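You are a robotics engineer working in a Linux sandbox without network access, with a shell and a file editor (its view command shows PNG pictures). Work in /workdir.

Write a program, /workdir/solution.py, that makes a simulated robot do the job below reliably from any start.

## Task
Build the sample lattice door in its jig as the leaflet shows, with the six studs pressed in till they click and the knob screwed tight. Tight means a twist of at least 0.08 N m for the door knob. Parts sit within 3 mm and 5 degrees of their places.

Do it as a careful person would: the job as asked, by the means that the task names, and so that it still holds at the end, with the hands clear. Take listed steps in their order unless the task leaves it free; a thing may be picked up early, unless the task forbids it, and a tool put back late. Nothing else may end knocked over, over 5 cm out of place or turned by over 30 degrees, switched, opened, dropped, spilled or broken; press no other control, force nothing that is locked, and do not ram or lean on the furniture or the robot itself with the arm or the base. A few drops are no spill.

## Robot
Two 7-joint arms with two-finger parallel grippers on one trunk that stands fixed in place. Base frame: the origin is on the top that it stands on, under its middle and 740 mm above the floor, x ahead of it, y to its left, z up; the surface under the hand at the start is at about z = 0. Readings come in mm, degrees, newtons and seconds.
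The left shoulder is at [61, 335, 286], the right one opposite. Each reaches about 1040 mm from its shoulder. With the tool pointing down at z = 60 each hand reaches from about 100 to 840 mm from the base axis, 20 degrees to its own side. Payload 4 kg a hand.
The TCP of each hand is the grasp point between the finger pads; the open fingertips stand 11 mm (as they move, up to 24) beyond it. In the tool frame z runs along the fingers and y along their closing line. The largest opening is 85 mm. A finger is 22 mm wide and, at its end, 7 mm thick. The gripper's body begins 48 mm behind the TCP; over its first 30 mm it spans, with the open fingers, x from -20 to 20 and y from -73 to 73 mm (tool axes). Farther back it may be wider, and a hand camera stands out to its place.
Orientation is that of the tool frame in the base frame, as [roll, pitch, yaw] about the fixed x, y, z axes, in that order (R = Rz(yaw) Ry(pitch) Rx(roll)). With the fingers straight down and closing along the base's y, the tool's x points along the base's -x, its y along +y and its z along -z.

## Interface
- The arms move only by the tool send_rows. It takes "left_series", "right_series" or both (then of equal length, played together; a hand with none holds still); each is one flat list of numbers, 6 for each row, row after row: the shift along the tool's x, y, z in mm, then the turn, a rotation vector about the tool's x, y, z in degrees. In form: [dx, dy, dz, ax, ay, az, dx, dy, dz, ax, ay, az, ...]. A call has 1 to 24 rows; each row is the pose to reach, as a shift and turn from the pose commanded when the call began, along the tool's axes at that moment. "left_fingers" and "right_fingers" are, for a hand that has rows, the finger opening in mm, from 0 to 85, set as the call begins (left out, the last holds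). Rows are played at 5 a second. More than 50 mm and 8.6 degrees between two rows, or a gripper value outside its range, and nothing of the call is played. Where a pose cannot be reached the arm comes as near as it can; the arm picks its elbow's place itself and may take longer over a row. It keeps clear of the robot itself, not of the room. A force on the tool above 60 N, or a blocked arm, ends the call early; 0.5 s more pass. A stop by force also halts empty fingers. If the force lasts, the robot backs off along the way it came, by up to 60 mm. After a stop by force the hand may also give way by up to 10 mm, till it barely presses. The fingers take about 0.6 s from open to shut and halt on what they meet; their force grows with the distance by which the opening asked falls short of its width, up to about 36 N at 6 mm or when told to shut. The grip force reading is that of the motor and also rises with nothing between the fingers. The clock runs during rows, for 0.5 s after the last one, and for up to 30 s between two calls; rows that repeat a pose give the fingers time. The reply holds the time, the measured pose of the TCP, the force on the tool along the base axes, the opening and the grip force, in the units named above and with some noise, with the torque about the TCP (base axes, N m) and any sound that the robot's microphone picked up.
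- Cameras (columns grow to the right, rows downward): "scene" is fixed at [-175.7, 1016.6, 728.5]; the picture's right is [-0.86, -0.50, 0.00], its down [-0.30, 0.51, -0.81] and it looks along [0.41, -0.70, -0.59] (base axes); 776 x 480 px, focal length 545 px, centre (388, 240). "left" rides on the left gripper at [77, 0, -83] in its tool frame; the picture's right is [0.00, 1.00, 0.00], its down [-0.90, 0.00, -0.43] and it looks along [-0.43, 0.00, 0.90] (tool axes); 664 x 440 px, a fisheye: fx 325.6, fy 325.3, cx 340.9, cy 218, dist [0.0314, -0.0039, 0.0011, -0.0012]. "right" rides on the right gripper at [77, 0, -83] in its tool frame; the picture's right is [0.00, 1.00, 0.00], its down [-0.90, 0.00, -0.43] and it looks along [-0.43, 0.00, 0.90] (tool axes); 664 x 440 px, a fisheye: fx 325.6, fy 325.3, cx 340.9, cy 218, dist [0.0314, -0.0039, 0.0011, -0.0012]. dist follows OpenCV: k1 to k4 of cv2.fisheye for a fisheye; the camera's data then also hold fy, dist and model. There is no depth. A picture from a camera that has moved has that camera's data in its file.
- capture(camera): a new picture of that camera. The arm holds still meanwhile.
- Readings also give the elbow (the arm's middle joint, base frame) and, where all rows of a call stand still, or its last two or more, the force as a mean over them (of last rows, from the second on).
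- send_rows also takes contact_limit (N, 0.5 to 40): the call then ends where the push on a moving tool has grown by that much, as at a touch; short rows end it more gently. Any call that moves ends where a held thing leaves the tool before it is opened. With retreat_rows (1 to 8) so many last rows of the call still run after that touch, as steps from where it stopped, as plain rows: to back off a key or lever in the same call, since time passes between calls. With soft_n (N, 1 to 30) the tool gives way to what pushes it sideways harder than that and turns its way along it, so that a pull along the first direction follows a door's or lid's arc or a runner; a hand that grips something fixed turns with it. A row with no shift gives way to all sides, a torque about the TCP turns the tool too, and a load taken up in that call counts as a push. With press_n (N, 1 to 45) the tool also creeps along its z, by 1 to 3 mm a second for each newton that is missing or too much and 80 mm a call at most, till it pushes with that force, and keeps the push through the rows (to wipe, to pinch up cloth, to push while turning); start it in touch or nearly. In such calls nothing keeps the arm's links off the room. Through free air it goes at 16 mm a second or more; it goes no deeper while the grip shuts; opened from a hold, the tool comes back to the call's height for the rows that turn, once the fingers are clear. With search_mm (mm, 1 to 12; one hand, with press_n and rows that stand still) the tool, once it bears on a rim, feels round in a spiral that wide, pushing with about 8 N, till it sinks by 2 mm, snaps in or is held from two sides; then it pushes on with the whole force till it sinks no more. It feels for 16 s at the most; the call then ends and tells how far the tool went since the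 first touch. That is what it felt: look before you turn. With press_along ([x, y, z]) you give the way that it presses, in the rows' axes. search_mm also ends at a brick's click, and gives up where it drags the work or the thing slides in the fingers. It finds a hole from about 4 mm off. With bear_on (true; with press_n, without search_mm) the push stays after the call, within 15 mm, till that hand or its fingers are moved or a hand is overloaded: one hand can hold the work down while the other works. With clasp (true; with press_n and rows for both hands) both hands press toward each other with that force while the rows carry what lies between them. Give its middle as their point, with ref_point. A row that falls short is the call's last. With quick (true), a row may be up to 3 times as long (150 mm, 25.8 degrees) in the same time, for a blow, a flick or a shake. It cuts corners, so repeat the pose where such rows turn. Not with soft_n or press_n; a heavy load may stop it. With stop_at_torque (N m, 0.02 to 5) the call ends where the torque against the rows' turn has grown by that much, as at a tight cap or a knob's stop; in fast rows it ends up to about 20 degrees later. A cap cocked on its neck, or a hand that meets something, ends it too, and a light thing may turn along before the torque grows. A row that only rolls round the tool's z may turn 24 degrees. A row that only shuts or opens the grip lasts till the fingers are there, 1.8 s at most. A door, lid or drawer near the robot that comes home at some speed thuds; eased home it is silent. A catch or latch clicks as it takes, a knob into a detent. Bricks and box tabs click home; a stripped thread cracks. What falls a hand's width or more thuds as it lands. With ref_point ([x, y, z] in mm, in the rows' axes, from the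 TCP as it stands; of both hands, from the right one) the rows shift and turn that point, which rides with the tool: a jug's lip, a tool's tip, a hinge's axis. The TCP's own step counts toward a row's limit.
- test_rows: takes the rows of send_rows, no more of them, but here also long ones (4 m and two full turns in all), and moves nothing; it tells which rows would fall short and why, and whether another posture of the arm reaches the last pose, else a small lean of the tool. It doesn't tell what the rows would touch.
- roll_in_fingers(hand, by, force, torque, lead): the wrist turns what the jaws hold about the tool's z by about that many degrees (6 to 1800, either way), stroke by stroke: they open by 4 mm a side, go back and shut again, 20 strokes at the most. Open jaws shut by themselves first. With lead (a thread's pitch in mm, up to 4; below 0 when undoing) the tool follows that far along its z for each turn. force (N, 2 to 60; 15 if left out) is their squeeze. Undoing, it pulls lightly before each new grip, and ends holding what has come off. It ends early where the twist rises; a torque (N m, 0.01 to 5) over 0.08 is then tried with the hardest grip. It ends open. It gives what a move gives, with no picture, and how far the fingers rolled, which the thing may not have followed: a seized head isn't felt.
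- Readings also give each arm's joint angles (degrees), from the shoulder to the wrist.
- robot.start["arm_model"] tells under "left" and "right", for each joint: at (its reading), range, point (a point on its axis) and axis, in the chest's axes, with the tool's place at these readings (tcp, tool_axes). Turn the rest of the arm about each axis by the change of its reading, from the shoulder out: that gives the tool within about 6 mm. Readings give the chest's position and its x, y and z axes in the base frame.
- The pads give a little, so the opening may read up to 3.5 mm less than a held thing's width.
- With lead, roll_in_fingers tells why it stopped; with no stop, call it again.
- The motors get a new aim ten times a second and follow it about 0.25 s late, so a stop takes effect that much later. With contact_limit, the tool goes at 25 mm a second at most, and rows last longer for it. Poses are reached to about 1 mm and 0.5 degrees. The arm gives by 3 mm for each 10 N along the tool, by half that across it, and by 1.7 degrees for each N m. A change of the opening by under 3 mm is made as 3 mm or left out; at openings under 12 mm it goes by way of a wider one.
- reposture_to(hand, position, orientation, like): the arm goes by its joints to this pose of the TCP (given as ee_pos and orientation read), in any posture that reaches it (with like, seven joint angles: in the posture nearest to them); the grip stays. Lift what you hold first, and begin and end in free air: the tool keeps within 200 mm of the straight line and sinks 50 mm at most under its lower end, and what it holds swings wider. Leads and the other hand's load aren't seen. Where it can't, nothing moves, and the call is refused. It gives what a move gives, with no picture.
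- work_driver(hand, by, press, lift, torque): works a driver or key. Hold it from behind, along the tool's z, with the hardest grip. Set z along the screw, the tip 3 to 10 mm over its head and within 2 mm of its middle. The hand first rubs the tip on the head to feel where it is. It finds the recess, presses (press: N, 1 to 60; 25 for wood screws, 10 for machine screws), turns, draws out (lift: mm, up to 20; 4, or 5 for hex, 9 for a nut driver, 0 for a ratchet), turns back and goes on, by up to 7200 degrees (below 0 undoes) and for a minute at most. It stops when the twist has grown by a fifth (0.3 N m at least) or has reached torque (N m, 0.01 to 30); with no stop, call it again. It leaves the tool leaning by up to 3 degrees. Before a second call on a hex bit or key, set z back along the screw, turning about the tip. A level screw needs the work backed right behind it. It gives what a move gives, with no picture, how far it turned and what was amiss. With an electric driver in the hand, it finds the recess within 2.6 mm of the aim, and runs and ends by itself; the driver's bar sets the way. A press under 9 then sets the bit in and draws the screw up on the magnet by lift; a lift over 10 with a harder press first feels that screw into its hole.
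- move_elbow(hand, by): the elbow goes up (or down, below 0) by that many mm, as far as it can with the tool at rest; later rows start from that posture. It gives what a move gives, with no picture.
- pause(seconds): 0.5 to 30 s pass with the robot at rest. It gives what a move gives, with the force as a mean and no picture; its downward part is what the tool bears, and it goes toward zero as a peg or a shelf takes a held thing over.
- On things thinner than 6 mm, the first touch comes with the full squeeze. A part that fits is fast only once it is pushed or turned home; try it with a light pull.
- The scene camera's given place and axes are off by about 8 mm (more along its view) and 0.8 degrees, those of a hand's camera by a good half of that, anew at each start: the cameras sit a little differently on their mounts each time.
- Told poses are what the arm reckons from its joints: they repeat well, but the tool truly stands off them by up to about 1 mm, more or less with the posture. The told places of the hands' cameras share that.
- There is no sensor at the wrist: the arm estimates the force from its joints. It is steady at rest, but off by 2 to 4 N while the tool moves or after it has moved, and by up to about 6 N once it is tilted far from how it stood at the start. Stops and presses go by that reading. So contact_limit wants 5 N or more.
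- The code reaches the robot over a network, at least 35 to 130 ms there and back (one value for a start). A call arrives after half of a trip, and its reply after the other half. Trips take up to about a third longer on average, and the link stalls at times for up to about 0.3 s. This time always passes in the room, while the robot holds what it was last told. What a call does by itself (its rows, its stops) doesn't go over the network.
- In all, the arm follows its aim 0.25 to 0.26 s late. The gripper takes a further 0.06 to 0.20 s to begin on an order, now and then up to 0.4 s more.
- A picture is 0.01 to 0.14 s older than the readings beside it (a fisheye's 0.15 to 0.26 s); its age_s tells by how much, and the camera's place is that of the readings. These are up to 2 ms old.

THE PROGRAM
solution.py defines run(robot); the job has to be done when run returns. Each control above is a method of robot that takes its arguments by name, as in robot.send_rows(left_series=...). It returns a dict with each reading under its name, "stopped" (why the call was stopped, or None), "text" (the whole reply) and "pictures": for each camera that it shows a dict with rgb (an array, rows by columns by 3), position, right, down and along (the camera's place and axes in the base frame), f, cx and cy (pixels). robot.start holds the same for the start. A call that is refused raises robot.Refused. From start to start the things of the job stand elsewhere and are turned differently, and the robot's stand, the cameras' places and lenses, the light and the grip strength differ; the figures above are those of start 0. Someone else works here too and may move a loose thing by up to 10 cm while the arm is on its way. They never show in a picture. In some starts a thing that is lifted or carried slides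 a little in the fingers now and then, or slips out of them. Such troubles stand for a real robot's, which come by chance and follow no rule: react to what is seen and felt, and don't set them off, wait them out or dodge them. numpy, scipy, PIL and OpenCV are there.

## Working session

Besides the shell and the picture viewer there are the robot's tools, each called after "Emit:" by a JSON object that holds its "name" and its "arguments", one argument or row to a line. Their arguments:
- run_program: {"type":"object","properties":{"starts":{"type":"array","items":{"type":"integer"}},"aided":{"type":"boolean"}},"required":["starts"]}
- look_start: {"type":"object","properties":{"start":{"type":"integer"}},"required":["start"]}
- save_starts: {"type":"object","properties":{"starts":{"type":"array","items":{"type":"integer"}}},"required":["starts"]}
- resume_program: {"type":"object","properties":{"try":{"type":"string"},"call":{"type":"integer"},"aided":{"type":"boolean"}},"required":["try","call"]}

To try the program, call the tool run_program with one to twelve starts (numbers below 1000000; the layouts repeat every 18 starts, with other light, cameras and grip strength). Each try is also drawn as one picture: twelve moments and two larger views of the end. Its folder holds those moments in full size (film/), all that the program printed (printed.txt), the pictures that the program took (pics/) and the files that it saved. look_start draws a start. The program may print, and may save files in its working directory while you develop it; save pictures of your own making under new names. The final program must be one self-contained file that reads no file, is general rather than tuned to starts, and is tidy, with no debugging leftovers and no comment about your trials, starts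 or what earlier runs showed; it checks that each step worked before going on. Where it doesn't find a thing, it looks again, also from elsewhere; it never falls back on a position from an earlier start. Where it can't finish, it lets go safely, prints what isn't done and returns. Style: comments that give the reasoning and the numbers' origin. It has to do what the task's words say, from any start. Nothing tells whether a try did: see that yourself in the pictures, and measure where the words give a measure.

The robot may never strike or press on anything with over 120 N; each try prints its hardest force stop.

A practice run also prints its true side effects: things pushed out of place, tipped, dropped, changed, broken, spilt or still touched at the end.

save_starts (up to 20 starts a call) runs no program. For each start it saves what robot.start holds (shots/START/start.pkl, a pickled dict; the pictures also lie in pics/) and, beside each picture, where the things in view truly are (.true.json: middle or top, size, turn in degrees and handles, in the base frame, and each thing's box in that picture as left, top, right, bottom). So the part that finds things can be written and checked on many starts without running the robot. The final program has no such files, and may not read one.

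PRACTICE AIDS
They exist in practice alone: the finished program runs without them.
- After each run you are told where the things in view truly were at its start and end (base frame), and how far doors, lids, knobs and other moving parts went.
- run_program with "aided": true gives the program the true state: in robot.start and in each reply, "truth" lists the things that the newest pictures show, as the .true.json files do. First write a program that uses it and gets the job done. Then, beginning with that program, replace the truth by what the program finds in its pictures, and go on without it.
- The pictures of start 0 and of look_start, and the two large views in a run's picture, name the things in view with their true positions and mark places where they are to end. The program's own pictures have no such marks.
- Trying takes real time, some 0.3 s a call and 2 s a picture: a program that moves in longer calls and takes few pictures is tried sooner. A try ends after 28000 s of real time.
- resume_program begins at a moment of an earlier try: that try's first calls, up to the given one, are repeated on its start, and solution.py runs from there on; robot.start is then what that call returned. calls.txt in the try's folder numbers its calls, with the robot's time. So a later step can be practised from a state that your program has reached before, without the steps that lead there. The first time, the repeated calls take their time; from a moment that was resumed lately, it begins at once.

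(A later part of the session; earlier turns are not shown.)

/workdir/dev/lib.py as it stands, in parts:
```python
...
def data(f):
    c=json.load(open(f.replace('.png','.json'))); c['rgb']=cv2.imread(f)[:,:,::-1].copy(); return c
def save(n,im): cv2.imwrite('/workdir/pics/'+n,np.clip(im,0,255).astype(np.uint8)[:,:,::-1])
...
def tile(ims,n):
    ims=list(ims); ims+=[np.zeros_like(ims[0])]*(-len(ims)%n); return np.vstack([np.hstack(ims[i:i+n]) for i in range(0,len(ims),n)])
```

Emit:
{"name": "run_program", "arguments": {
  "starts": [16,2,7,3,10],
  "aided": true
}}

```text
start 16: the program ran to its end; ended at 295 s after 113 calls; force stops 0; side effects: none; picture: runs/014_start16/film.png
truly, at the start (base frame, mm): hinge stile middle [487.0, 210.0, 11.0], turned -90.0 degrees; lock stile middle [485.0, -152.0, 16.0], turned -88.0 degrees; kick rail middle [445.0, 509.0, 10.0], turned 86.0 degrees; lock rail middle [308.0, 319.0, 10.0], turned -84.0 degrees; head rail middle [305.0, 260.0, 10.0], turned -90.0 degrees; muntin middle [170.0, 313.0, 6.0], turned -100.0 degrees; raised panel middle [297.0, -349.0, 9.0], turned 4.0 degrees; long lattice bar middle [369.0, -286.0, 6.0], turned -90.0 degrees; raised panel middle [337.0, -461.0, 9.0], turned -71.0 degrees; long lattice bar middle [503.0, -410.0, 6.0], turned -43.0 degrees; short lattice bar middle [146.0, -86.0, 6.0], turned -35.0 degrees; short lattice bar middle [183.0, -215.0, 6.0], turned -90.0 degrees; short lattice bar middle [252.0, -253.0, 6.0], turned 84.0 degrees; door stud middle [137.0, 228.0, 7.0], turned 39.0 degrees; door stud middle [304.0, 224.0, 7.0], turned 30.0 degrees; door stud middle [441.0, 151.0, 7.0], turned 156.0 degrees
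truly, at the end (base frame, mm): hinge stile middle [487.0, 210.0, 11.0], turned -90.0 degrees; lock stile middle [487.0, -171.0, 16.0], turned -88.0 degrees; kick rail middle [445.0, 509.0, 10.0], turned 86.0 degrees; lock rail middle [308.0, 319.0, 10.0], turned -84.0 degrees; head rail middle [305.0, 266.0, 10.0], turned -91.0 degrees; muntin middle [170.0, 313.0, 6.0], turned -100.0 degrees; raised panel middle [297.0, -349.0, 9.0], turned 4.0 degrees; long lattice bar middle [369.0, -286.0, 6.0], turned -90.0 degrees; raised panel middle [353.0, -476.0, 9.0], turned -71.0 degrees; long lattice bar middle [503.0, -410.0, 6.0], turned -43.0 degrees; short lattice bar middle [146.0, -86.0, 6.0], turned -35.0 degrees; short lattice bar middle [183.0, -215.0, 6.0], turned -90.0 degrees; short lattice bar middle [253.0, -235.0, 6.0], turned 84.0 degrees; door stud middle [135.0, 229.0, 7.0], turned -18.0 degrees; door stud middle [304.0, 224.0, 7.0], turned 28.0 degrees; door stud middle [441.0, 152.0, 7.0], turned 66.0 degrees

start 2: the program ran to its end; ended at 935 s after 512 calls; force stops 0; side effects: none; picture: runs/014_start2/film.png
truly, at the start (base frame, mm): hinge stile middle [487.0, 410.0, 11.0], turned -90.0 degrees; lock stile middle [482.0, -19.0, 16.0], turned -85.0 degrees; kick rail middle [305.0, 578.0, 10.0], turned -90.0 degrees; lock rail middle [305.0, 510.0, 10.0], turned -88.0 degrees; head rail middle [308.0, 452.0, 10.0], turned -94.0 degrees; muntin middle [208.0, 674.0, 6.0], turned 152.0 degrees; raised panel middle [237.0, -99.0, 9.0], turned -3.0 degrees; long lattice bar middle [385.0, -88.0, 6.0], turned -92.0 degrees; raised panel middle [251.0, -258.0, 9.0], turned 3.0 degrees; long lattice bar middle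 [427.0, -83.0, 6.0], turned -90.0 degrees; short lattice bar middle [134.0, 4.0, 6.0], turned 119.0 degrees; short lattice bar middle [330.0, -157.0, 6.0], turned 1.0 degrees; short lattice bar middle [167.0, 134.0, 6.0], turned -28.0 degrees; door stud middle [552.0, 471.0, 7.0], turned -119.0 degrees; door stud middle [442.0, 390.0, 7.0], turned -173.0 degrees; door stud middle [352.0, 649.0, 7.0], turned -108.0 degrees
truly, at the end (base frame, mm): hinge stile middle [398.0, 220.0, 23.0], turned -90.0 degrees; lock stile middle [254.0, 220.0, 28.0], turned -90.0 degrees; kick rail middle [324.0, 374.0, 22.0], turned -90.0 degrees; lock rail middle [325.0, 268.0, 22.0], turned -90.0 degrees; head rail middle [325.0, 64.0, 22.0], turned -90.0 degrees; muntin middle [325.0, 320.0, 28.0], turned 90.0 degrees; raised panel middle [358.0, 321.0, 31.0], turned -90.0 degrees; long lattice bar middle [345.0, 164.0, 28.0], turned -90.0 degrees; raised panel middle [293.0, 320.0, 31.0], turned -90.0 degrees; long lattice bar middle [305.0, 165.0, 28.0], turned -90.0 degrees; short lattice bar middle [325.0, 165.0, 28.0], turned 90.0 degrees; short lattice bar middle [325.0, 208.0, 28.0], turned 90.0 degrees; short lattice bar middle [325.0, 121.0, 28.0], turned 90.0 degrees; door stud middle [254.0, 265.0, 30.0], turned -15.0 degrees; door stud middle [396.0, 265.0, 30.0], turned -117.0 degrees; door stud middle [396.0, 64.0, 30.0], turned -117.0 degrees
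Trying again: the fingers did not close on the stud as they should
built 134

start 7: the program ran to its end; ended at 924 s after 517 calls; force stops 0; side effects: none; picture: runs/014_start7/film.png
truly, at the start (base frame, mm): hinge stile middle [480.0, 333.0, 11.0], turned -91.0 degrees; lock stile middle [476.0, -104.0, 16.0], turned -89.0 degrees; kick rail middle [296.0, 474.0, 10.0], turned -88.0 degrees; lock rail middle [305.0, 422.0, 10.0], turned -90.0 degrees; head rail middle [278.0, 364.0, 10.0], turned -92.0 degrees; muntin middle [345.0, 540.0, 6.0], turned 11.0 degrees; raised panel middle [342.0, -244.0, 9.0], turned 169.0 degrees; long lattice bar middle [193.0, 100.0, 6.0], turned 91.0 degrees; raised panel middle [272.0, -409.0, 9.0], turned 156.0 degrees; long lattice bar middle [418.0, -304.0, 6.0], turned -86.0 degrees; short lattice bar middle [352.0, -152.0, 6.0], turned 115.0 degrees; short lattice bar middle [178.0, -265.0, 6.0], turned 77.0 degrees; short lattice bar middle [138.0, -102.0, 6.0], turned -142.0 degrees; door stud middle [144.0, 530.0, 7.0], turned -64.0 degrees; door stud middle [326.0, 592.0, 7.0], turned 166.0 degrees; door stud middle [491.0, 579.0, 7.0], turned -47.0 degrees
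truly, at the end (base frame, mm): hinge stile middle [398.0, 120.0, 23.0], turned -90.0 degrees; lock stile middle [254.0, 120.0, 28.0], turned -90.0 degrees; kick rail middle [325.0, 274.0, 22.0], turned -90.0 degrees; lock rail middle [325.0, 168.0, 22.0], turned -90.0 degrees; head rail middle [325.0, -36.0, 22.0], turned -90.0 degrees; muntin middle [325.0, 221.0, 28.0], turned -90.0 degrees; raised panel middle [357.0, 221.0, 31.0], turned 90.0 degrees; long lattice bar middle [305.0, 65.0, 28.0], turned 90.0 degrees; raised panel middle [292.0, 220.0, 31.0], turned 90.0 degrees; long lattice bar middle [345.0, 65.0, 28.0], turned -90.0 degrees; short lattice bar middle [325.0, 108.0, 28.0], turned 90.0 degrees; short lattice bar middle [325.0, 65.0, 28.0], turned 90.0 degrees; short lattice bar middle [325.0, 22.0, 28.0], turned -90.0 degrees; door stud middle [254.0, 165.0, 30.0], turned -60.0 degrees; door stud middle [396.0, 276.0, 30.0], turned 105.0 degrees; door stud middle [254.0, 276.0, 30.0], turned 32.0 degrees
Trying again: the left arm does not get to its goal
Trying again: the left arm finds no way to its rest
Trying again: the left arm finds no way to its rest
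Trying again: the left arm finds no way to its rest
Trying again: the left arm finds no way to its rest
arm, approach, opening)
    ~~~~~~~^^^^^^^^^^^^^^^^^^^^^^^^
  File "solution.py", line 1108, in go
    self.park(arm)
    ~~~~~~~~~^^^^^
  File "solution.py", line 1087, in park
    raise Mishap(f"the {arm.name} arm finds no way to its rest")
<run_path>.Mishap: the left arm finds no way to its rest

start 3: the program ran to its end; ended at 362 s after 78 calls; force stops 0; side effects: none; picture: runs/014_start3/film.png
truly, at the start (base frame, mm): hinge stile middle [484.0, 173.0, 11.0], turned 89.0 degrees; lock stile middle [485.0, -266.0, 16.0], turned -89.0 degrees; kick rail middle [305.0, 278.0, 10.0], turned -90.0 degrees; lock rail middle [303.0, 223.0, 10.0], turned -87.0 degrees; head rail middle [289.0, 166.0, 10.0], turned -92.0 degrees; muntin middle [424.0, 406.0, 6.0], turned -166.0 degrees; raised panel middle [230.0, -450.0, 9.0], turned -6.0 degrees; long lattice bar middle [458.0, -577.0, 6.0], turned 172.0 degrees; raised panel middle [191.0, -562.0, 9.0], turned -166.0 degrees; long lattice bar middle [477.0, -470.0, 6.0], turned -5.0 degrees; short lattice bar middle [440.0, -368.0, 6.0], turned 6.0 degrees; short lattice bar middle [228.0, -322.0, 6.0], turned -111.0 degrees; short lattice bar middle [310.0, -389.0, 6.0], turned -98.0 degrees; door stud middle [161.0, 321.0, 7.0], turned 70.0 degrees; door stud middle [166.0, 103.0, 7.0], turned -157.0 degrees; door stud middle [547.0, 148.0, 7.0], turned 21.0 degrees
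truly, at the end (base frame, mm): hinge stile middle [469.0, 200.0, 11.0], turned 89.0 degrees; lock stile middle [485.0, -266.0, 16.0], turned -89.0 degrees; kick rail middle [305.0, 278.0, 10.0], turned -90.0 degrees; lock rail middle [303.0, 223.0, 10.0], turned -87.0 degrees; head rail middle [289.0, 166.0, 10.0], turned -92.0 degrees; muntin middle [424.0, 406.0, 6.0], turned -166.0 degrees; raised panel middle [230.0, -450.0, 9.0], turned -6.0 degrees; long lattice bar middle [458.0, -577.0, 6.0], turned 172.0 degrees; long lattice bar middle [477.0, -470.0, 6.0], turned -5.0 degrees; short lattice bar middle [440.0, -368.0, 6.0], turned 6.0 degrees; short lattice bar middle [228.0, -322.0, 6.0], turned -111.0 degrees; short lattice bar middle [310.0, -389.0, 6.0], turned -98.0 degrees; door stud middle [161.0, 321.0, 7.0], turned 70.0 degrees; door stud middle [166.0, 103.0, 7.0], turned -157.0 degrees; door stud middle [547.0, 148.0, 7.0], turned 21.0 degrees; door stud middle [230.0, 360.0, 7.0], turned -152.0 degrees
Trying again: the hinge stile is not where it was
Trying again: no arm can take a hinge stile to its place
Trying again: no arm can take a hinge stile to its place
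Trying again: no arm can take a hinge stile to its place
Trying again: no arm can take a hinge stile to its place
.choose(seats, self.loose)
                 ~~~~~~~~~~~^^^^^^^^^^^^^^^^^^^
  File "solution.py", line 1528, in choose
    raise Mishap(f"no arm can take a {seats[0].kind} to its place" if options else f"no {seats[0].kind} is to be seen")
<run_path>.Mishap: no arm can take a hinge stile to its place

start 10: the program ran to its end; ended at 587 s after 294 calls; force stops 0; side effects: none; picture: runs/014_start10/film.png
truly, at the start (base frame, mm): hinge stile middle [498.0, 709.0, 11.0], turned -88.0 degrees; lock stile middle [489.0, 351.0, 16.0], turned -85.0 degrees; kick rail middle [296.0, 883.0, 10.0], turned -85.0 degrees; lock rail middle [308.0, 823.0, 10.0], turned -88.0 degrees; head rail middle [305.0, 760.0, 10.0], turned -90.0 degrees; muntin middle [226.0, 975.0, 6.0], turned -35.0 degrees; raised panel middle [310.0, 114.0, 9.0], turned -168.0 degrees; long lattice bar middle [385.0, 168.0, 6.0], turned -91.0 degrees; raised panel middle [96.0, 164.0, 9.0], turned -51.0 degrees; long lattice bar middle [424.0, 165.0, 6.0], turned -95.0 degrees; short lattice bar middle [170.0, 335.0, 6.0], turned 35.0 degrees; short lattice bar middle [271.0, 210.0, 6.0], turned -108.0 degrees; short lattice bar middle [221.0, 8.0, 6.0], turned -76.0 degrees; door stud middle [412.0, 989.0, 7.0], turned -164.0 degrees; door stud middle [142.0, 727.0, 7.0], turned 46.0 degrees; door stud middle [435.0, 706.0, 7.0], turned -106.0 degrees
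truly, at the end (base frame, mm): hinge stile middle [398.0, 520.0, 23.0], turned -90.0 degrees; lock stile middle [254.0, 520.0, 28.0], turned -90.0 degrees; kick rail middle [325.0, 674.0, 22.0], turned -90.0 degrees; lock rail middle [325.0, 568.0, 22.0], turned -90.0 degrees; head rail middle [325.0, 364.0, 22.0], turned -90.0 degrees; muntin middle [226.0, 975.0, 6.0], turned -35.0 degrees; raised panel middle [310.0, 114.0, 9.0], turned -168.0 degrees; long lattice bar middle [385.0, 168.0, 6.0], turned -91.0 degrees; raised panel middle [96.0, 164.0, 9.0], turned -51.0 degrees; long lattice bar middle [424.0, 165.0, 6.0], turned -95.0 degrees; short lattice bar middle [170.0, 335.0, 6.0], turned 35.0 degrees; short lattice bar middle [271.0, 210.0, 6.0], turned -108.0 degrees; door stud middle [438.0, 992.0, 7.0], turned -166.0 degrees; door stud middle [253.0, 676.0, 32.0], turned 154.0 degrees; door stud middle [396.0, 565.0, 32.0], turned 150.0 degrees; door stud middle [396.0, 676.0, 32.0], turned 150.0 degrees
Trying again: the fingers met something on their way down to the hinge stile
Trying again: the hinge stile is not where it was
Trying again: there is no way for the stud
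Trying again: the fingers did not close on the stud as they should
Trying again: the fingers did not close on the stud as they should
Trying again: the stud is not where it was
Trying again: the stud is not where it was
e 1725, in build
    self.fit_next([seat for seat in seats if seat.thing is None])
    ~~~~~~~~~~~~~^^^^^^^^^^^^^^^^^^^^^^^^^^^^^^^^^^^^^^^^^^^^^^^^
  File "solution.py", line 1632, in fit_next
    raise Mishap(f"the {thing.kind} is not where it was")
<run_path>.Mishap: the stud is not where it was
```

```bash
cd /workdir; cat > dev/lg.sh <<'E'
#!/bin/bash
# lg.sh run_start [from to] : log without moves
grep -v "^ *[0-9.]*   \. \|proposal\|  fits\|picture\| found \|aligned\|calibration" /workdir/runs/$1/log.txt | awk -v a=${2:-0} -v b=${3:-99999} '$1>=a && $1<=b' | cut -c1-170
E
cat > dev/mv.sh <<'E'
#!/bin/bash
awk -v a=$2 -v b=$3 '$1>=a && $1<=b' /workdir/runs/$1/log.txt | grep -v "proposal\|  fits" | sed 's/  */ /g; s/\[ /[/g' | cut -c1-${4:-230}
E
chmod +x dev/*.sh; grep DRAG runs/014_start16/log.txt; dev/lg.sh 014_start2 80 | grep -v "inspected" | sed 's/  */ /g' | awk '{printf "%s | ", $0} /misfit|pressed/{print ""}' | sed 's/[0-9.]* in hand/ih/g; s/[0-9.]* PLAN/PLAN/g' | cut -c1-420
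```

```text
 192.4 DRAG stud (-20, 0) 7 0 [ 1.2  0.2  0.  -0.  -0.  -2.4] 0.74
 205.8 DRAG stud (0, 16) 7 0 [ 0.7 -0.1  0.   0.  -0.   1.5] 0.76
 225.5 DRAG stud (0, 0) 7 60 [-0.4 -0.4  0.   0.   0.  29.9] 0.73
 245.1 DRAG panel (20, 10) 7 0 [ 5.4  2.2 -0.  -0.  -0.   0.1] 0.15
 280.3 DRAG short bar (0, 20) 7 0 [-1.2 21.1 -0.3  0.1 -0.  -0.9] 0.62
 294.7 DRAG lock stile (20, 0) 8 0 [-1.9  0.2 -0.1  0.  -0.  -0. ] 0.36
 87.4 mounts [-2.3 -6.2 2.7 -0. -0.1 -0. ] [ 1.8 -2.1 -7.4 0. 0. -0.3] [325.4 220.3 -0. ] |  95.3 mounts [-2.4 -6.6 2.6 -0.2 -0.2 -0. ] [ 1.8 -1.7 -7.3 0. -0. -0.1] [325.2 220.4 -0.2] |  PLAN lock stile right seat [483.1 -18.7 -0.2] [ 4.2 -0. 33.9] 5.0 |  ih [0.17, -0.21, -0.01, 0.07, 0.06, -0.21] 0.54 |  ih [0.08, -0.19, 0.18, 0.1, 0.11, -0.21] 0.57 |  141.6 lowered -0.92 |  145.6 misfit lock stile [-0.12, -0.41, 0.
 PLAN hinge stile left seat [485.7 410.6 -0.2] [ 0. 0. 32.4] 0.0 |  ih [-0.61, -0.54, 0.21, 0.03, 0.48, 0.09] 0.64 |  ih [-0.55, -0.57, 0.3, -0.11, 0.36, 0.04] 0.62 |  181.4 lowered -0.24 |  184.9 misfit hinge stile [-0.48, 0.35, -0.58, -0.36, 0.36, -0.06] 1.81 0.63 | 
 PLAN head rail left seat [308.5 452.7 -0. ] [ 4.2 0. 37.9] 5.0 |  ih [-1.0, -0.43, 0.38, 0.08, 0.57, -0.03] 0.66 |  ih [-0.78, -0.47, 0.82, 0.11, 0.3, -0.15] 0.68 |  ih [-0.73, -0.49, 0.88, 0.11, 0.28, -0.13] 0.69 |  211.9 lowered -0.38 |  215.9 misfit head rail [0.29, 0.21, -0.65, -0.08, 0.61, -0.03] 1.66 0.76 | 
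 PLAN lock rail left seat [304.1 508.9 -0. ] [ 4.2 0. 37.9] 5.0 |  ih [-0.89, -0.54, -0.06, 0.18, 0.26, -0.11] 0.59 |  ih [-0.07, -0.49, -0.05, 0.44, -0.13, -0.19] 0.65 |  236.5 lowered -0.66 |  240.2 misfit lock rail [-0.07, 0.49, -1.1, 0.8, 0.44, -0.26] 1.96 0.72 | 
 PLAN kick rail left seat [303.7 581.1 -0. ] [ 4.2 0. 37.9] 5.0 |  ih [-0.07, -0.43, 0.22, -0.01, -0.01, 0.01] 0.65 |  ih [0.28, -0.45, 0.05, -0.18, 0.26, 0.03] 0.68 |  260.0 lowered 0.52 |  263.7 misfit kick rail [0.22, 0.05, -0.27, -0.7, 0.22, -0.11] 0.84 0.76 | 
 PLAN stud left seat [553.2 473.8 0. ] [13.1 0. 28.5] 18.0 |  ih [-1.14, -0.5, 0.34, 0.06, -0.27, 0.07] 0.65 |  ih [-1.17, -0.61, 0.09, 0.07, -0.84, 0.14] 0.61 |  286.1 stud lowered 0.17 |  289.4 misfit stud [0.56, -0.16, -0.7, 0.01, 0.3, -0.02] 1.0 0.71 | 
 PLAN stud left seat [352.3 652. 0.1] [13.1 0. 28.5] 18.0 |  ih [-0.01, -0.52, 0.21, 0.06, -0.13, 0.19] 0.61 |  ih [-0.57, -0.56, -0.4, 0.07, -1.48, 0.2] 0.55 |  ih [-0.54, -0.58, -0.59, 0.07, -2.49, 0.24] 0.57 |  329.1 stud lowered -0.15 |  332.4 misfit stud [0.46, -0.4, -0.8, 0.02, 0.29, -0.04] 1.09 0.7 | 
 PLAN stud left seat [ 76.2 632.3 -0. ] [13.1 0. 28.5] 18.0 |  ih [0.07, -0.35, 0.02, 0.04, 0.07, -0.05] 0.62 |  ih [-0.09, -0.44, -0.23, 0.05, -0.53, -0.19] 0.56 |  361.8 stud lowered -0.34 |  365.1 misfit stud [0.6, -0.11, -0.99, 0.01, 0.34, 0.05] 1.27 0.72 | 
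 PLAN stud left seat [164.3 392.3 0.1] [14.5 0. 28.4] 30.0 |  ih [0.45, -0.44, 0.44, 0.05, -0.16, -0.03] 0.74 |  ih [0.93, -0.65, 0.47, 0.08, -1.1, -0.06] 0.72 |  ih [1.02, -0.72, 0.41, 0.09, -1.46, -0.08] 0.73 |  389.9 stud lowered 0.11 |  393.4 misfit stud [0.55, 0.07, -0.47, -0.0, 0.47, -0.05] 0.88 0.74 | 
 PLAN stud left detour [128. 537.9 0. ] [23.5 -0. 24.6] 27.5 |  412.4 MISHAP the fingers did not close on the stud as they should |  PLAN stud left detour [442.6 391.3 0. ] [11.5 -0. 28.5] 10.0 |  PLAN stud left seat [324.8 520.4 0. ] [13.1 0. 28.5] 18.0 |  451.1 gone stud [128.2 537.5 0.1] |  ih [-0.32, -0.38, 0.67, 0.05, 0.08, -0.01] 0.68 |  ih [-0.34, -0.4, 0.45, 0.05, -0.9, -0.14] 0.63 |  ih [-0.44, -0.57, 0.27, 
 PLAN stud left seat [ 72.5 528. -0.2] [13.1 0. 28.5] 18.0 |  ih [0.44, -0.48, 0.38, 0.06, 0.35, 0.07] 0.61 |  ih [0.38, -0.62, 0.0, 0.08, -0.94, 0.03] 0.58 |  ih [0.43, -0.64, -0.16, 0.08, -2.1, -0.02] 0.59 |  511.9 stud lowered 5.1 |  ih [0.71, -0.64, -0.05, 0.08, -2.78, -0.07] 0.59 |  516.9 stud lowered -0.78 |  520.2 misfit stud [0.45, 0.07, -0.98, -0.0, 0.31, 0.02] 1.17 0.72 | 
 528.0 stud top 0.67 |  530.0 stud pressed -0.83 20 True | 
 535.7 stud top 0.57 |  537.7 stud pressed -0.63 20 True | 
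 544.0 stud top 0.47 |  547.9 stud pressed -0.93 32 True | 
 555.2 stud top 1.11 |  559.1 stud pressed -0.39 32 True | 
 578.3 stud top 0.37 |  580.3 stud pressed -0.73 20 True | 
 586.3 stud top 0.67 |  590.2 stud pressed -0.73 32 True | 
 PLAN muntin left seat [207.5 674. 0. ] [-4.3 -0. 29.4] 5.0 |  ih [3.5, 0.41, -3.9, -0.07, -2.82, -0.01] 0.66 |  ih [0.05, 0.54, -0.72, -0.08, -0.91, -0.34] 0.63 |  ih [-0.43, 0.51, -0.22, -0.08, -0.65, -0.4] 0.59 |  622.6 lowered 8.75 |  627.9 wiggled -0.35 |  631.6 misfit muntin [-0.75, -0.13, -0.84, 0.02, -0.41, -0.17] 1.47 0.52 | 
 PLAN panel left seat [237.2 -99.4 -0.1] [-0. -0. 34.2] 0.0 |  ih [0.46, 0.29, -1.65, 0.03, -1.43, -0.15] 0.58 |  ih [0.41, 0.27, -1.48, 0.1, -1.5, -0.21] 0.54 |  665.7 lowered 6.35 |  671.1 wiggled -2.15 |  675.0 misfit panel [0.12, 0.99, 3.4, 0.7, -2.77, 0.01] 5.75 0.69 | 
 PLAN panel left seat [ 252.4 -258.8 0. ] [ 8.3 0. 36.5] 10.0 |  ih [-1.9, -0.5, -0.67, 0.02, -0.7, -0.04] 0.47 |  ih [-0.87, -0.53, -0.44, 0.03, -0.14, 0.03] 0.48 |  ih [-1.71, -0.54, -0.56, -0.01, -0.77, 0.08] 0.42 |  701.1 lowered -0.4 |  704.4 misfit panel [1.85, 0.68, 1.7, -0.12, -0.12, -0.15] 2.64 0.67 | 
 PLAN long bar left seat [427.6 -83.3 -0.2] [ 0. 0. 27.4] 0.0 |  ih [-0.22, -0.54, 0.6, 0.1, 0.69, -0.2] 0.64 |  ih [-0.09, -0.52, -0.25, 0.11, 0.78, -0.28] 0.64 |  727.7 lowered -0.84 |  731.0 misfit long bar [-0.01, 0.47, -0.44, -0.25, 1.49, -0.14] 2.92 0.69 | 
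 PLAN long bar left seat [385.5 -86. -0.3] [-0. -0. 27.4] 0.0 |  ih [-0.65, 0.55, 0.37, -0.09, -1.45, -0.09] 0.68 |  ih [-0.65, 0.51, 0.27, -0.06, -1.53, -0.2] 0.68 |  751.7 lowered -0.75 |  755.0 misfit long bar [0.03, -0.18, -0.9, 0.18, -0.43, -0.11] 1.62 0.71 | 
 PLAN short bar left seat [ 331.4 -155.6 0.2] [ 0. 0. 27.4] 0.0 |  ih [-2.03, -0.3, -0.46, 0.06, -0.5, -0.51] 0.65 |  ih [-1.07, -0.45, -0.23, 0.09, -0.02, -0.29] 0.6 |  ih [-1.26, -0.52, -0.8, 0.06, 0.46, -0.27] 0.49 |  777.9 lowered 6.95 |  783.2 wiggled -1.55 |  787.2 misfit short bar [0.39, -0.55, -0.82, 0.05, -0.07, -0.06] 1.08 0.66 | 
 PLAN short bar left seat [133.9 3.8 0. ] [ 4.3 0. 29. ] 5.0 |  ih [3.79, -0.22, 1.02, 0.06, 0.3, -0.32] 0.45 |  ih [2.13, -0.33, -0.08, 0.11, 2.23, -0.55] 0.63 |  ih [-0.96, -0.44, -1.43, 0.12, 0.42, -0.45] 0.68 |  811.0 lowered 6.57 |  816.4 wiggled -1.33 |  820.6 misfit short bar [-0.4, 0.41, -0.91, -0.03, -0.51, 0.03] 1.61 0.46 | 
 PLAN short bar left seat [167. 133.2 -0. ] [-8.5 0. 29.7] 10.0 |  ih [0.62, -0.33, -1.96, 0.07, 2.13, -0.27] 0.72 |  ih [0.85, -0.4, -2.78, 0.09, 3.46, -0.24] 0.74 |  ih [0.94, -0.41, -3.02, 0.1, 3.95, -0.24] 0.71 |  853.5 lowered -1.34 |  857.0 misfit short bar [0.42, 0.38, -0.37, -0.05, 0.25, 0.26] 1.06 0.67 | 
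 PLAN knob left seat [ 344.4 -268.1 0.1] [ 0. 4.3 41.1] 5.0 |  ih [-0.58, 0.11, -0.54, -0.03, -0.18, -0.0] 0.44 |  ih [-0.49, 0.19, -0.7, -0.05, -0.29, -0.0] 0.47 |  882.8 knob lowered 4.41 |  924.5 misfit knob [0.13, 2.05, 2.26, -0.26, -0.2, -0.0] 3.21 0.59 | 
```

View /workdir/runs/014_start2/film.png

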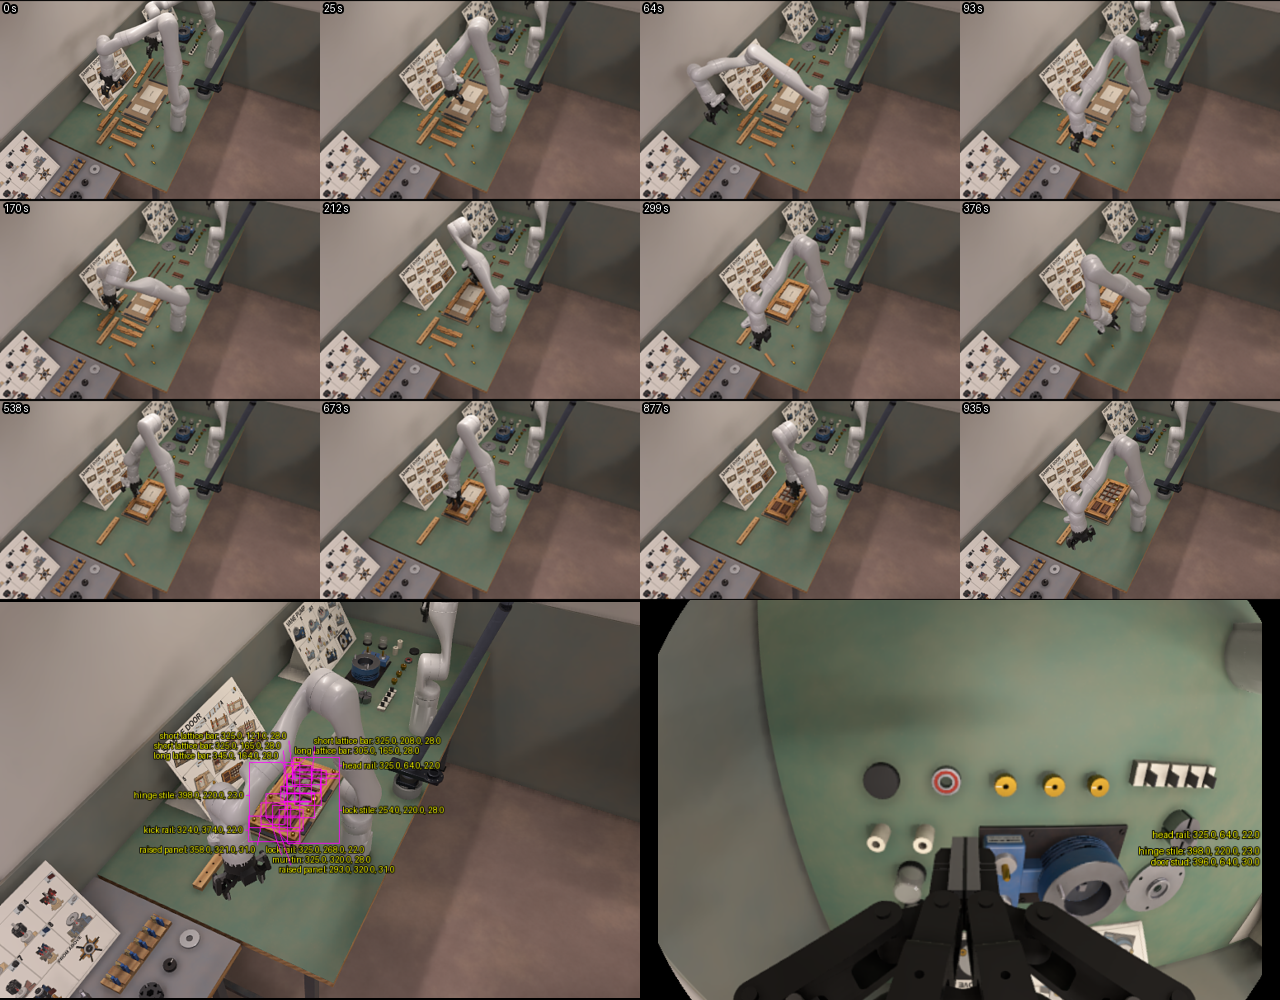

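```bash
cd /workdir; dev/mv.sh 014_start2 878 926 520; cd dev; python3 -c "
from lib import *
fs=sorted(glob.glob('../runs/014_start2/pics/*_left.png')); save('p.png',tile([data(f)['rgb'] for f in fs[-2:]],2))"
```

```text
 879.2 . l [255.7 225.7 89.6] d [-1. -0.3 -0.7] 0.4 F [-1.2 0.1 -1.6] w 23.9 [-12 27 -45 135 24 36 128] 
 879.2 picture 108 left
 879.2 aligned [-0.41, 0.29, 0.6, 0.14, -0.12, 0.1]
 879.2 in hand [-0.49, 0.19, -0.7, -0.05, -0.29, -0.0] 0.47
 881.0 . l [255.2 227. 89.5] d [-0.8 0.4 -0.5] 0.4 F [-0.9 0. -1.7] w 23.9 [-12 27 -45 135 24 36 129] 
 882.8 . l [255.7 226.6 78.7] d [-0.3 0. 3.7] 0.3 F [1.4 2.1 -0.8] w 23.9 {'contact': 5} [-10 29 -43 136 26 34 126] ["stopped in row 6 (left hand): the force on the tool changed by as much as was asked; the commanded pose now lies on the row's line, as far along as the tool got"]
 882.8 knob lowered 4.41
 884.0 . l [255.8 226.6 78.6] d [0.1 0. -0.1] 0.1 F [1.4 3.1 5.7] w 23.9 {'press_n': 5.0} [-10 29 -43 136 26 34 126] 
 919.2 . l [258.5 225.9 88.1] d [2.7 -0.7 9.5] 80.0 F [-1.2 -0.2 -1.3] w 0.0 [-17 32 -54 134 33 40 38] ['fingers rolled: 280.0', 'strokes: 3', 'stopped: the grip shut on nothing']
 919.2 picture 109 left
 920.4 . l [258.5 225.8 88. ] d [0. -0.1 -0.1] 0.0 F [-1.6 0.1 -1.5] w 35.9 {'left_fi': 36.0} [-17 32 -54 134 33 40 38] 
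 921.8 . l [258.5 225.8 103.8] d [0. -0.1 -0.3] 0.0 F [-1.5 -0.8 -1.9] w 35.9 [-20 30 -58 133 30 43 41] 
 924.5 . l [255.6 225.7 95.4] d [-0.1 -0.6 -0.7] 0.2 F [-1.4 -0.9 -0.9] w 50.0 {'left_fi': 50.0} [-29 46 -78 134 49 54 97] 
 924.5 picture 110 left
 924.5 aligned [-1.12, 0.73, 0.25, 0.07, -0.1, 0.05]
 924.5 misfit knob [0.13, 2.05, 2.26, -0.26, -0.2, -0.0] 3.21 0.59
```

View /workdir/pics/p.png

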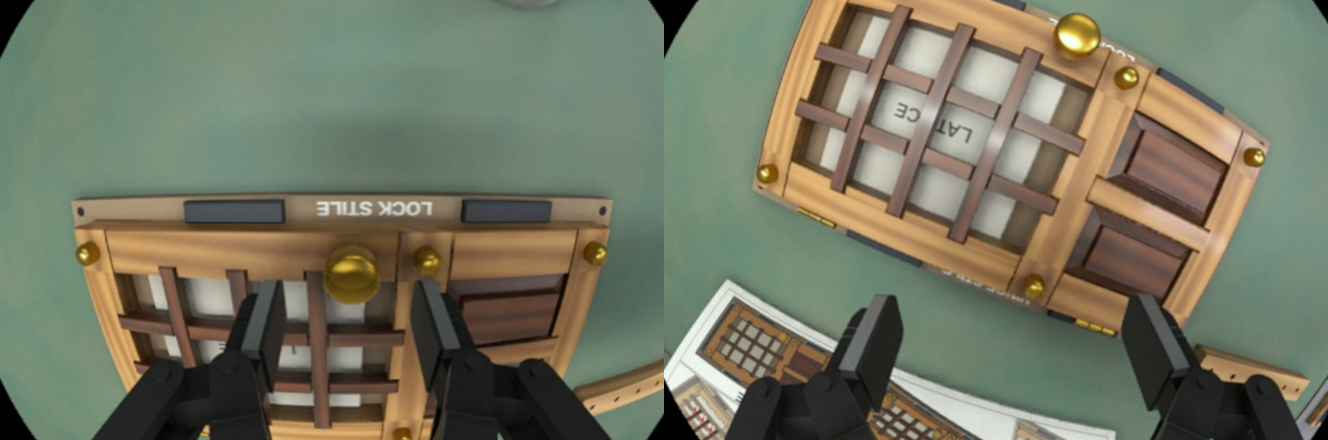

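```bash
cd /workdir; dev/mv.sh 014_start16 150 226 150 | grep -v "picture\|found" | cut -c1-130 | tail -32; echo; dev/mv.sh 014_start2 403 416 150
```

```text
 174.6 . r [512.2 -57. 134.7] d [-0.5 0.4 -2.4] 0.6 F [-0.7 -1. 1.3] w 0.0 {'right_f': 0.0} [6 56 -58 76 47 80 -26] 
 179.9 . r [305.4 219.2 65.4] d [-1.3 -0.9 -3.2] 0.4 F [-0.6 0.8 0.4] w 0.0 {'right_f': 0.0} [39 76 -78 67 72 85 106] 
 181.1 . r [305. 219.6 45.2] d [-1.7 -0.5 -3.4] 0.5 F [-0.6 0.2 1.7] w 0.0 [39 77 -77 68 73 83 106] 
 182.1 . r [305.1 219.6 45.5] d [-1.6 -0.5 -3.1] 0.5 F [-0.7 0.2 1.5] w 0.0 [39 77 -77 68 73 83 106] 
 183.0 . r [307.3 219.8 48.6] d [0.6 -0.3 -0. ] 0.4 F [0.2 0.4 0.4] w 0.0 [39 77 -77 68 73 83 106] 
 185.0 . r [307. 220.1 37.8] d [0.3 0. 2.2] 0.4 F [-0.2 2.5 1.9] w 0.0 {'contact': 5} [39 78 -77 68 74 83 106] ["stopped in row 6 
 186.1 . r [307.5 220.7 37.7] d [0.5 0.6 -0.1] 0.1 F [-0.4 1.1 6.5] w 0.0 {'press_n': 7.0} [39 78 -77 68 74 83 106] 
 187.9 . r [296.9 237.5 31.6] d [-0.4 -0.4 -6.1] 0.1 F [-0.5 1.5 1.1] w 0.0 {'press_n': 7.0} [42 79 -76 65 74 83 106] 
 190.7 . r [296.8 237.4 91.8] d [-0.1 -0.1 0.2] 0.1 F [-1.3 -0.2 -1.3] w 0.0 [42 74 -79 63 71 88 108] 
 192.4 . r [352.1 252.3 92.5] d [-0. -0.3 0.7] 0.3 F [0.4 2.4 0.9] w 84.9 {'right_f': 85.0} [49 80 -78 27 64 102 125] 
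 192.4 DRAG stud (-20, 0) 7 0 [1.2 0.2 0. -0. -0. -2.4] 0.74
 194.9 . r [446.4 149.3 68.6] d [-0.2 -0.3 -0.1] 0.3 F [0.5 0.3 1.6] w 0.0 {'right_f': 0.0} [25 76 -79 63 72 86 123] 
 195.9 . r [446.6 148.6 48.8] d [-0. -1. 0.1] 0.3 F [-0.5 0.8 0.8] w 0.0 [25 78 -78 64 73 84 123] 
 197.7 . r [446.9 149.9 37.9] d [0.3 0.3 2.2] 0.3 F [-0.2 0.2 4. ] w 0.0 {'contact': 5} [25 78 -77 64 73 83 123] 
 198.8 . r [447. 150.2 37.8] d [0.4 0.6 2.1] 0.4 F [-0.1 0.6 7. ] w 0.0 {'press_n': 7.0} [25 78 -77 65 74 83 122] 
 200.2 . r [453.5 164.6 37.8] d [-0.4 -0. 0. ] 0.2 F [-1. 0.1 6.3] w 0.0 {'press_n': 7.0} [28 79 -76 60 73 84 125] 
 202.9 . r [452.5 163.9 94.2] d [-1. -0.7 -3.6] 0.1 F [-0.2 0.3 0.1] w 0.0 [28 74 -78 57 70 89 126] 
 205.8 . r [490.9 122.4 88. ] d [-0.2 -0.9 -3.9] 0.5 F [-0.1 1. -0.5] w 84.9 {'right_f': 85.0} [17 75 -77 57 58 83 70] 
 205.8 DRAG stud (0, 16) 7 0 [0.7 -0.1 0. 0. -0. 1.5] 0.76
 210.8 . r [132.8 223.6 63.4] d [-0.2 -0.4 -5.3] 0.5 F [-0.7 1.3 0. ] w 0.0 {'right_f': 0.0} [51 76 -82 79 75 85 142] 
 211.8 . r [132.3 223.3 43.5] d [-0.7 -0.7 -5.2] 0.5 F [-0.2 1.3 1. ] w 0.0 [51 78 -81 80 76 84 141] 
 212.7 . r [132.3 223.4 43.7] d [-0.7 -0.6 -5. ] 0.5 F [-0.4 1.3 1. ] w 0.0 [51 78 -81 80 76 84 141] 
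 213.7 . r [133.7 223.9 48.5] d [0.7 -0.1 -0.2] 0.3 F [-0.9 0.7 -0.8] w 0.0 [50 78 -82 79 76 84 142] 
 215.6 . r [133.7 224.5 37.9] d [0.7 0.5 2.2] 0.3 F [-0.9 1.7 1.3] w 0.0 {'contact': 5} [51 78 -81 80 77 83 142] ["stopped in row 
 216.8 . r [132.6 225.7 37.5] d [-1.1 1.2 -0.4] 0.2 F [-1.8 1. 6.9] w 0.0 {'press_n': 7.0} [51 78 -81 80 77 83 142] 
 218.9 . r [133.8 225.2 37.8] d [1.2 -0.5 0.3] 24.9 F [0.1 2.8 6.8] w 0.0 {'press_n': 7.0} [50 80 -84 80 79 86 177] ['right hand o
 222.0 . r [135.2 223.5 93.3] d [1.4 -1.7 -4.5] 0.5 F [-0.8 2.1 1.4] w 0.0 [52 87 -104 78 90 104 175] 
 225.5 . r [180.3 259.5 87.8] d [-0.2 -0.9 -4.1] 0.5 F [0.4 1.4 1.2] w 85.2 {'right_f': 85.0} [54 82 -91 50 72 101 112] 
 225.5 DRAG stud (0, 0) 7 60 [-0.4 -0.4 0. 0. 0. 29.9] 0.73

 407.1 . l [145.3 521.5 80. ] d [0. 0.1 0.4] 0.2 F [3.2 -2.4 -2.2] w 50.4 {'left_fi': 50.0} [27 56 43 141 17 30 -142] 
 408.3 . l [145. 522. 47.1] d [-0.3 0.6 0.4] 0.3 F [1. -3.1 -1.8] w 25.6 {'left_fi': 25.6} [25 62 39 140 16 25 -145] 
 410.1 . l [145. 522.1 25.1] d [-0.3 0.7 0.4] 0.3 F [1.2 -3.2 -1.2] w 25.6 {'contact': 7} [24 66 37 139 14 23 -146] 
 411.2 . l [145. 522.1 25.1] d [-0.3 0.7 0.4] 0.3 F [1.2 -2.9 -0.9] w 0.0 {'left_fi': 0.0} [24 66 37 139 14 23 -146] 
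 412.4 . l [145. 522.1 25.1] d [-0.3 0.7 0.4] 0.3 F [1.3 -2.9 -0.9] w 26.0 {'left_fi': 25.6} [24 66 37 139 14 23 -146] 
 412.4 MISHAP the fingers did not close on the stud as they should
 414.6 . l [144.9 521.5 100.2] d [-0.4 0.1 0.6] 0.2 F [1. -2.4 -1.1] w 26.0 [28 52 45 141 20 33 -142] 
 414.6 PLAN stud left detour [442.6 391.3 0. ] [11.5 -0. 28.5] 10.0
```

```bash
cd /workdir; echo S3; dev/lg.sh 014_start3 80 | head -12; echo S10; dev/lg.sh 014_start10 80 | grep -v "in hand\|lowered\|misfit" | sed 's/  */ /g' | head -48
```

```text
S3
  97.8 mounts [-2.1 -1.2 -7.   0.2 -0.2  0.2] [-0.8 -2.4  4.7 -0.4  0.8  0.7] [324.5 -80.9   0. ]
 123.6 mounts [-1.5 -1.1 -6.9  0.3 -0.2  0. ] [-2.2 -0.9  6.3 -0.1  0.9  0.5] [324.2 -80.6  -0.2]
 312.8 gone short bar [ 487.9 -578.5   -0.1]
 332.5 PLAN hinge stile right seat [487.3 172.4  -0.1] [-0.  -0.  32.4] 0.0
 357.9 gone hinge stile [487.3 172.4  -0.1]
 357.9 MISHAP the hinge stile is not where it was
 362.3 MISHAP no arm can take a hinge stile to its place
 362.3 MISHAP no arm can take a hinge stile to its place
 362.3 MISHAP no arm can take a hinge stile to its place
 362.3 MISHAP no arm can take a hinge stile to its place
 362.3 Traceback (most recent call last):
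S10
 92.6 mounts [ 5.9 0.1 1.8 0.8 -0.2 -0.5] [ 4.4 1.4 -12.2 0.1 0. 0. ] [323.8 520.5 0.2]
 92.6 mounts [ 6.1 -0.5 1.7 0.6 -0.2 -0.4] [ 4.3 1.5 -12.4 0.1 0.1 0.1] [323.7 520.2 0.2]
 92.6 PLAN hinge stile left seat [495.4 709.3 -0.1] [-0. -0. 32.4] 0.0
 133.2 inspected lock stile [ 2.2 0.5 0. -0. -0. -179.5] 0.73
 133.2 inspected rack [ 0.9 -0.3 0.1 -0. -0. 0. ] 0.74
 133.2 inspected stud [ 0.1 -0.2 0. 0. 0. -0.6] 0.71
 133.2 inspected hinge stile [ 0.5 -0.4 0. 0. -0. -0.1] 0.68
 138.8 MISHAP the fingers met something on their way down to the hinge stile
 140.7 PLAN hinge stile left seat [495. 708.7 -0.1] [-0. -0. 32.4] 0.0
 142.2 gone hinge stile [495. 708.7 -0.1]
 142.2 MISHAP the hinge stile is not where it was
 145.3 PLAN lock stile left seat [488.8 351.4 0.1] [-4.2 -0. 33.9] 5.0
 148.3 inspected lock stile [-0.1 0.3 -0. -0. -0. -0.1] 0.66
 221.1 PLAN hinge stile left seat [510.2 758.8 0.3] [-0. -0. 32.4] 0.0
 228.2 inspected hinge stile [ 0.1 1. -0.1 0. -0. -0.1] 0.72
 247.9 PLAN lock rail left seat [306.9 820.5 0.4] [ 0. 0. 36.4] 0.0
 252.8 inspected rack [ 1.1 4.3 0. -0. 0. 0.1] 0.41
 252.8 inspected head rail [ 0.4 -1.8 -0.1 0. 0. -0. ] 0.69
 252.8 inspected kick rail [-0.1 -1.1 -0. -0. 0. 0.1] 0.67
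 252.8 inspected lock rail [ 0.1 -1.4 0. 0. 0. 0. ] 0.73
 275.9 PLAN kick rail left seat [295.2 885. 0.3] [ 0. 0. 36.4] 0.0
 279.9 inspected rack [ 1.1 0.6 -0. 0. -0. -0. ] 0.67
 279.9 inspected kick rail [-0.1 0. 0.1 -0. 0. -0. ] 0.77
 301.5 wiggled -0.42
 305.6 PLAN head rail left seat [303.9 758.6 0.3] [ 4.2 0. 37.9] 5.0
 307.8 inspected rack [-0. -0. -0. 0. -0. -0.] 0.5
 307.8 inspected head rail [-0.4 0.6 -0. -0. 0. -0. ] 0.8
 332.6 PLAN stud left seat [123.6 904.8 0.2] [13.1 0. 28.5] 18.0
 337.9 inspected stud [ 0.2 -0.2 0. 0. 0. -0.1] 0.74
 360.7 PLAN stud left seat [ 58.2 789.1 0.3] [14.5 0. 28.4] 30.0
 366.2 inspected stud [ 0.2 -0.1 0. 0. 0. -2. ] 0.72
 391.2 PLAN stud left seat [138.9 725.4 0.4] [14.5 0. 28.4] 30.0
 400.3 inspected stud [-1.5 1.1 0. -0. 0. 1.3] 0.72
 408.4 MISHAP there is no way for the stud
 424.1 PLAN stud left seat [123.5 700. 0. ] [13.1 0. 28.5] 18.0
 425.9 inspected stud [-0.7 -4.1 0. 0. 0. 0.2] 0.72
 461.3 PLAN stud left detour [412.1 990.1 0.3] [-22.5 0. 28.4] 50.0
 475.0 inspected rack [ 1.8 -0.2 0.1 -0. 0. 0.1] 0.64
 475.0 inspected stud [ 0.5 -0.6 0. 0. 0. 0.1] 0.74
 485.7 MISHAP the fingers did not close on the stud as they should
 488.0 PLAN stud left detour [209.4 646.8 0.3] [-16.5 0. 28.5] 21.0
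 494.5 inspected stud [ 1.5 -0.3 0. 0. 0. -0.1] 0.74
 504.8 MISHAP the fingers did not close on the stud as they should
 506.8 PLAN stud left detour [434.6 707.3 0.3] [12. -0. 26.3] 9.0
 512.2 inspected rack [-4.1 -0.4 0. -0. -0. -0. ] 0.73
 512.2 inspected stud [ 1.2 0.3 0. -0. -0. -1.1] 0.75
 539.4 PLAN stud left seat [323.5 760.2 0. ] [13.1 0. 28.5] 18.0
 546.0 inspected stud [-2. 0.3 0. -0. 0. 0.1] 0.74
```

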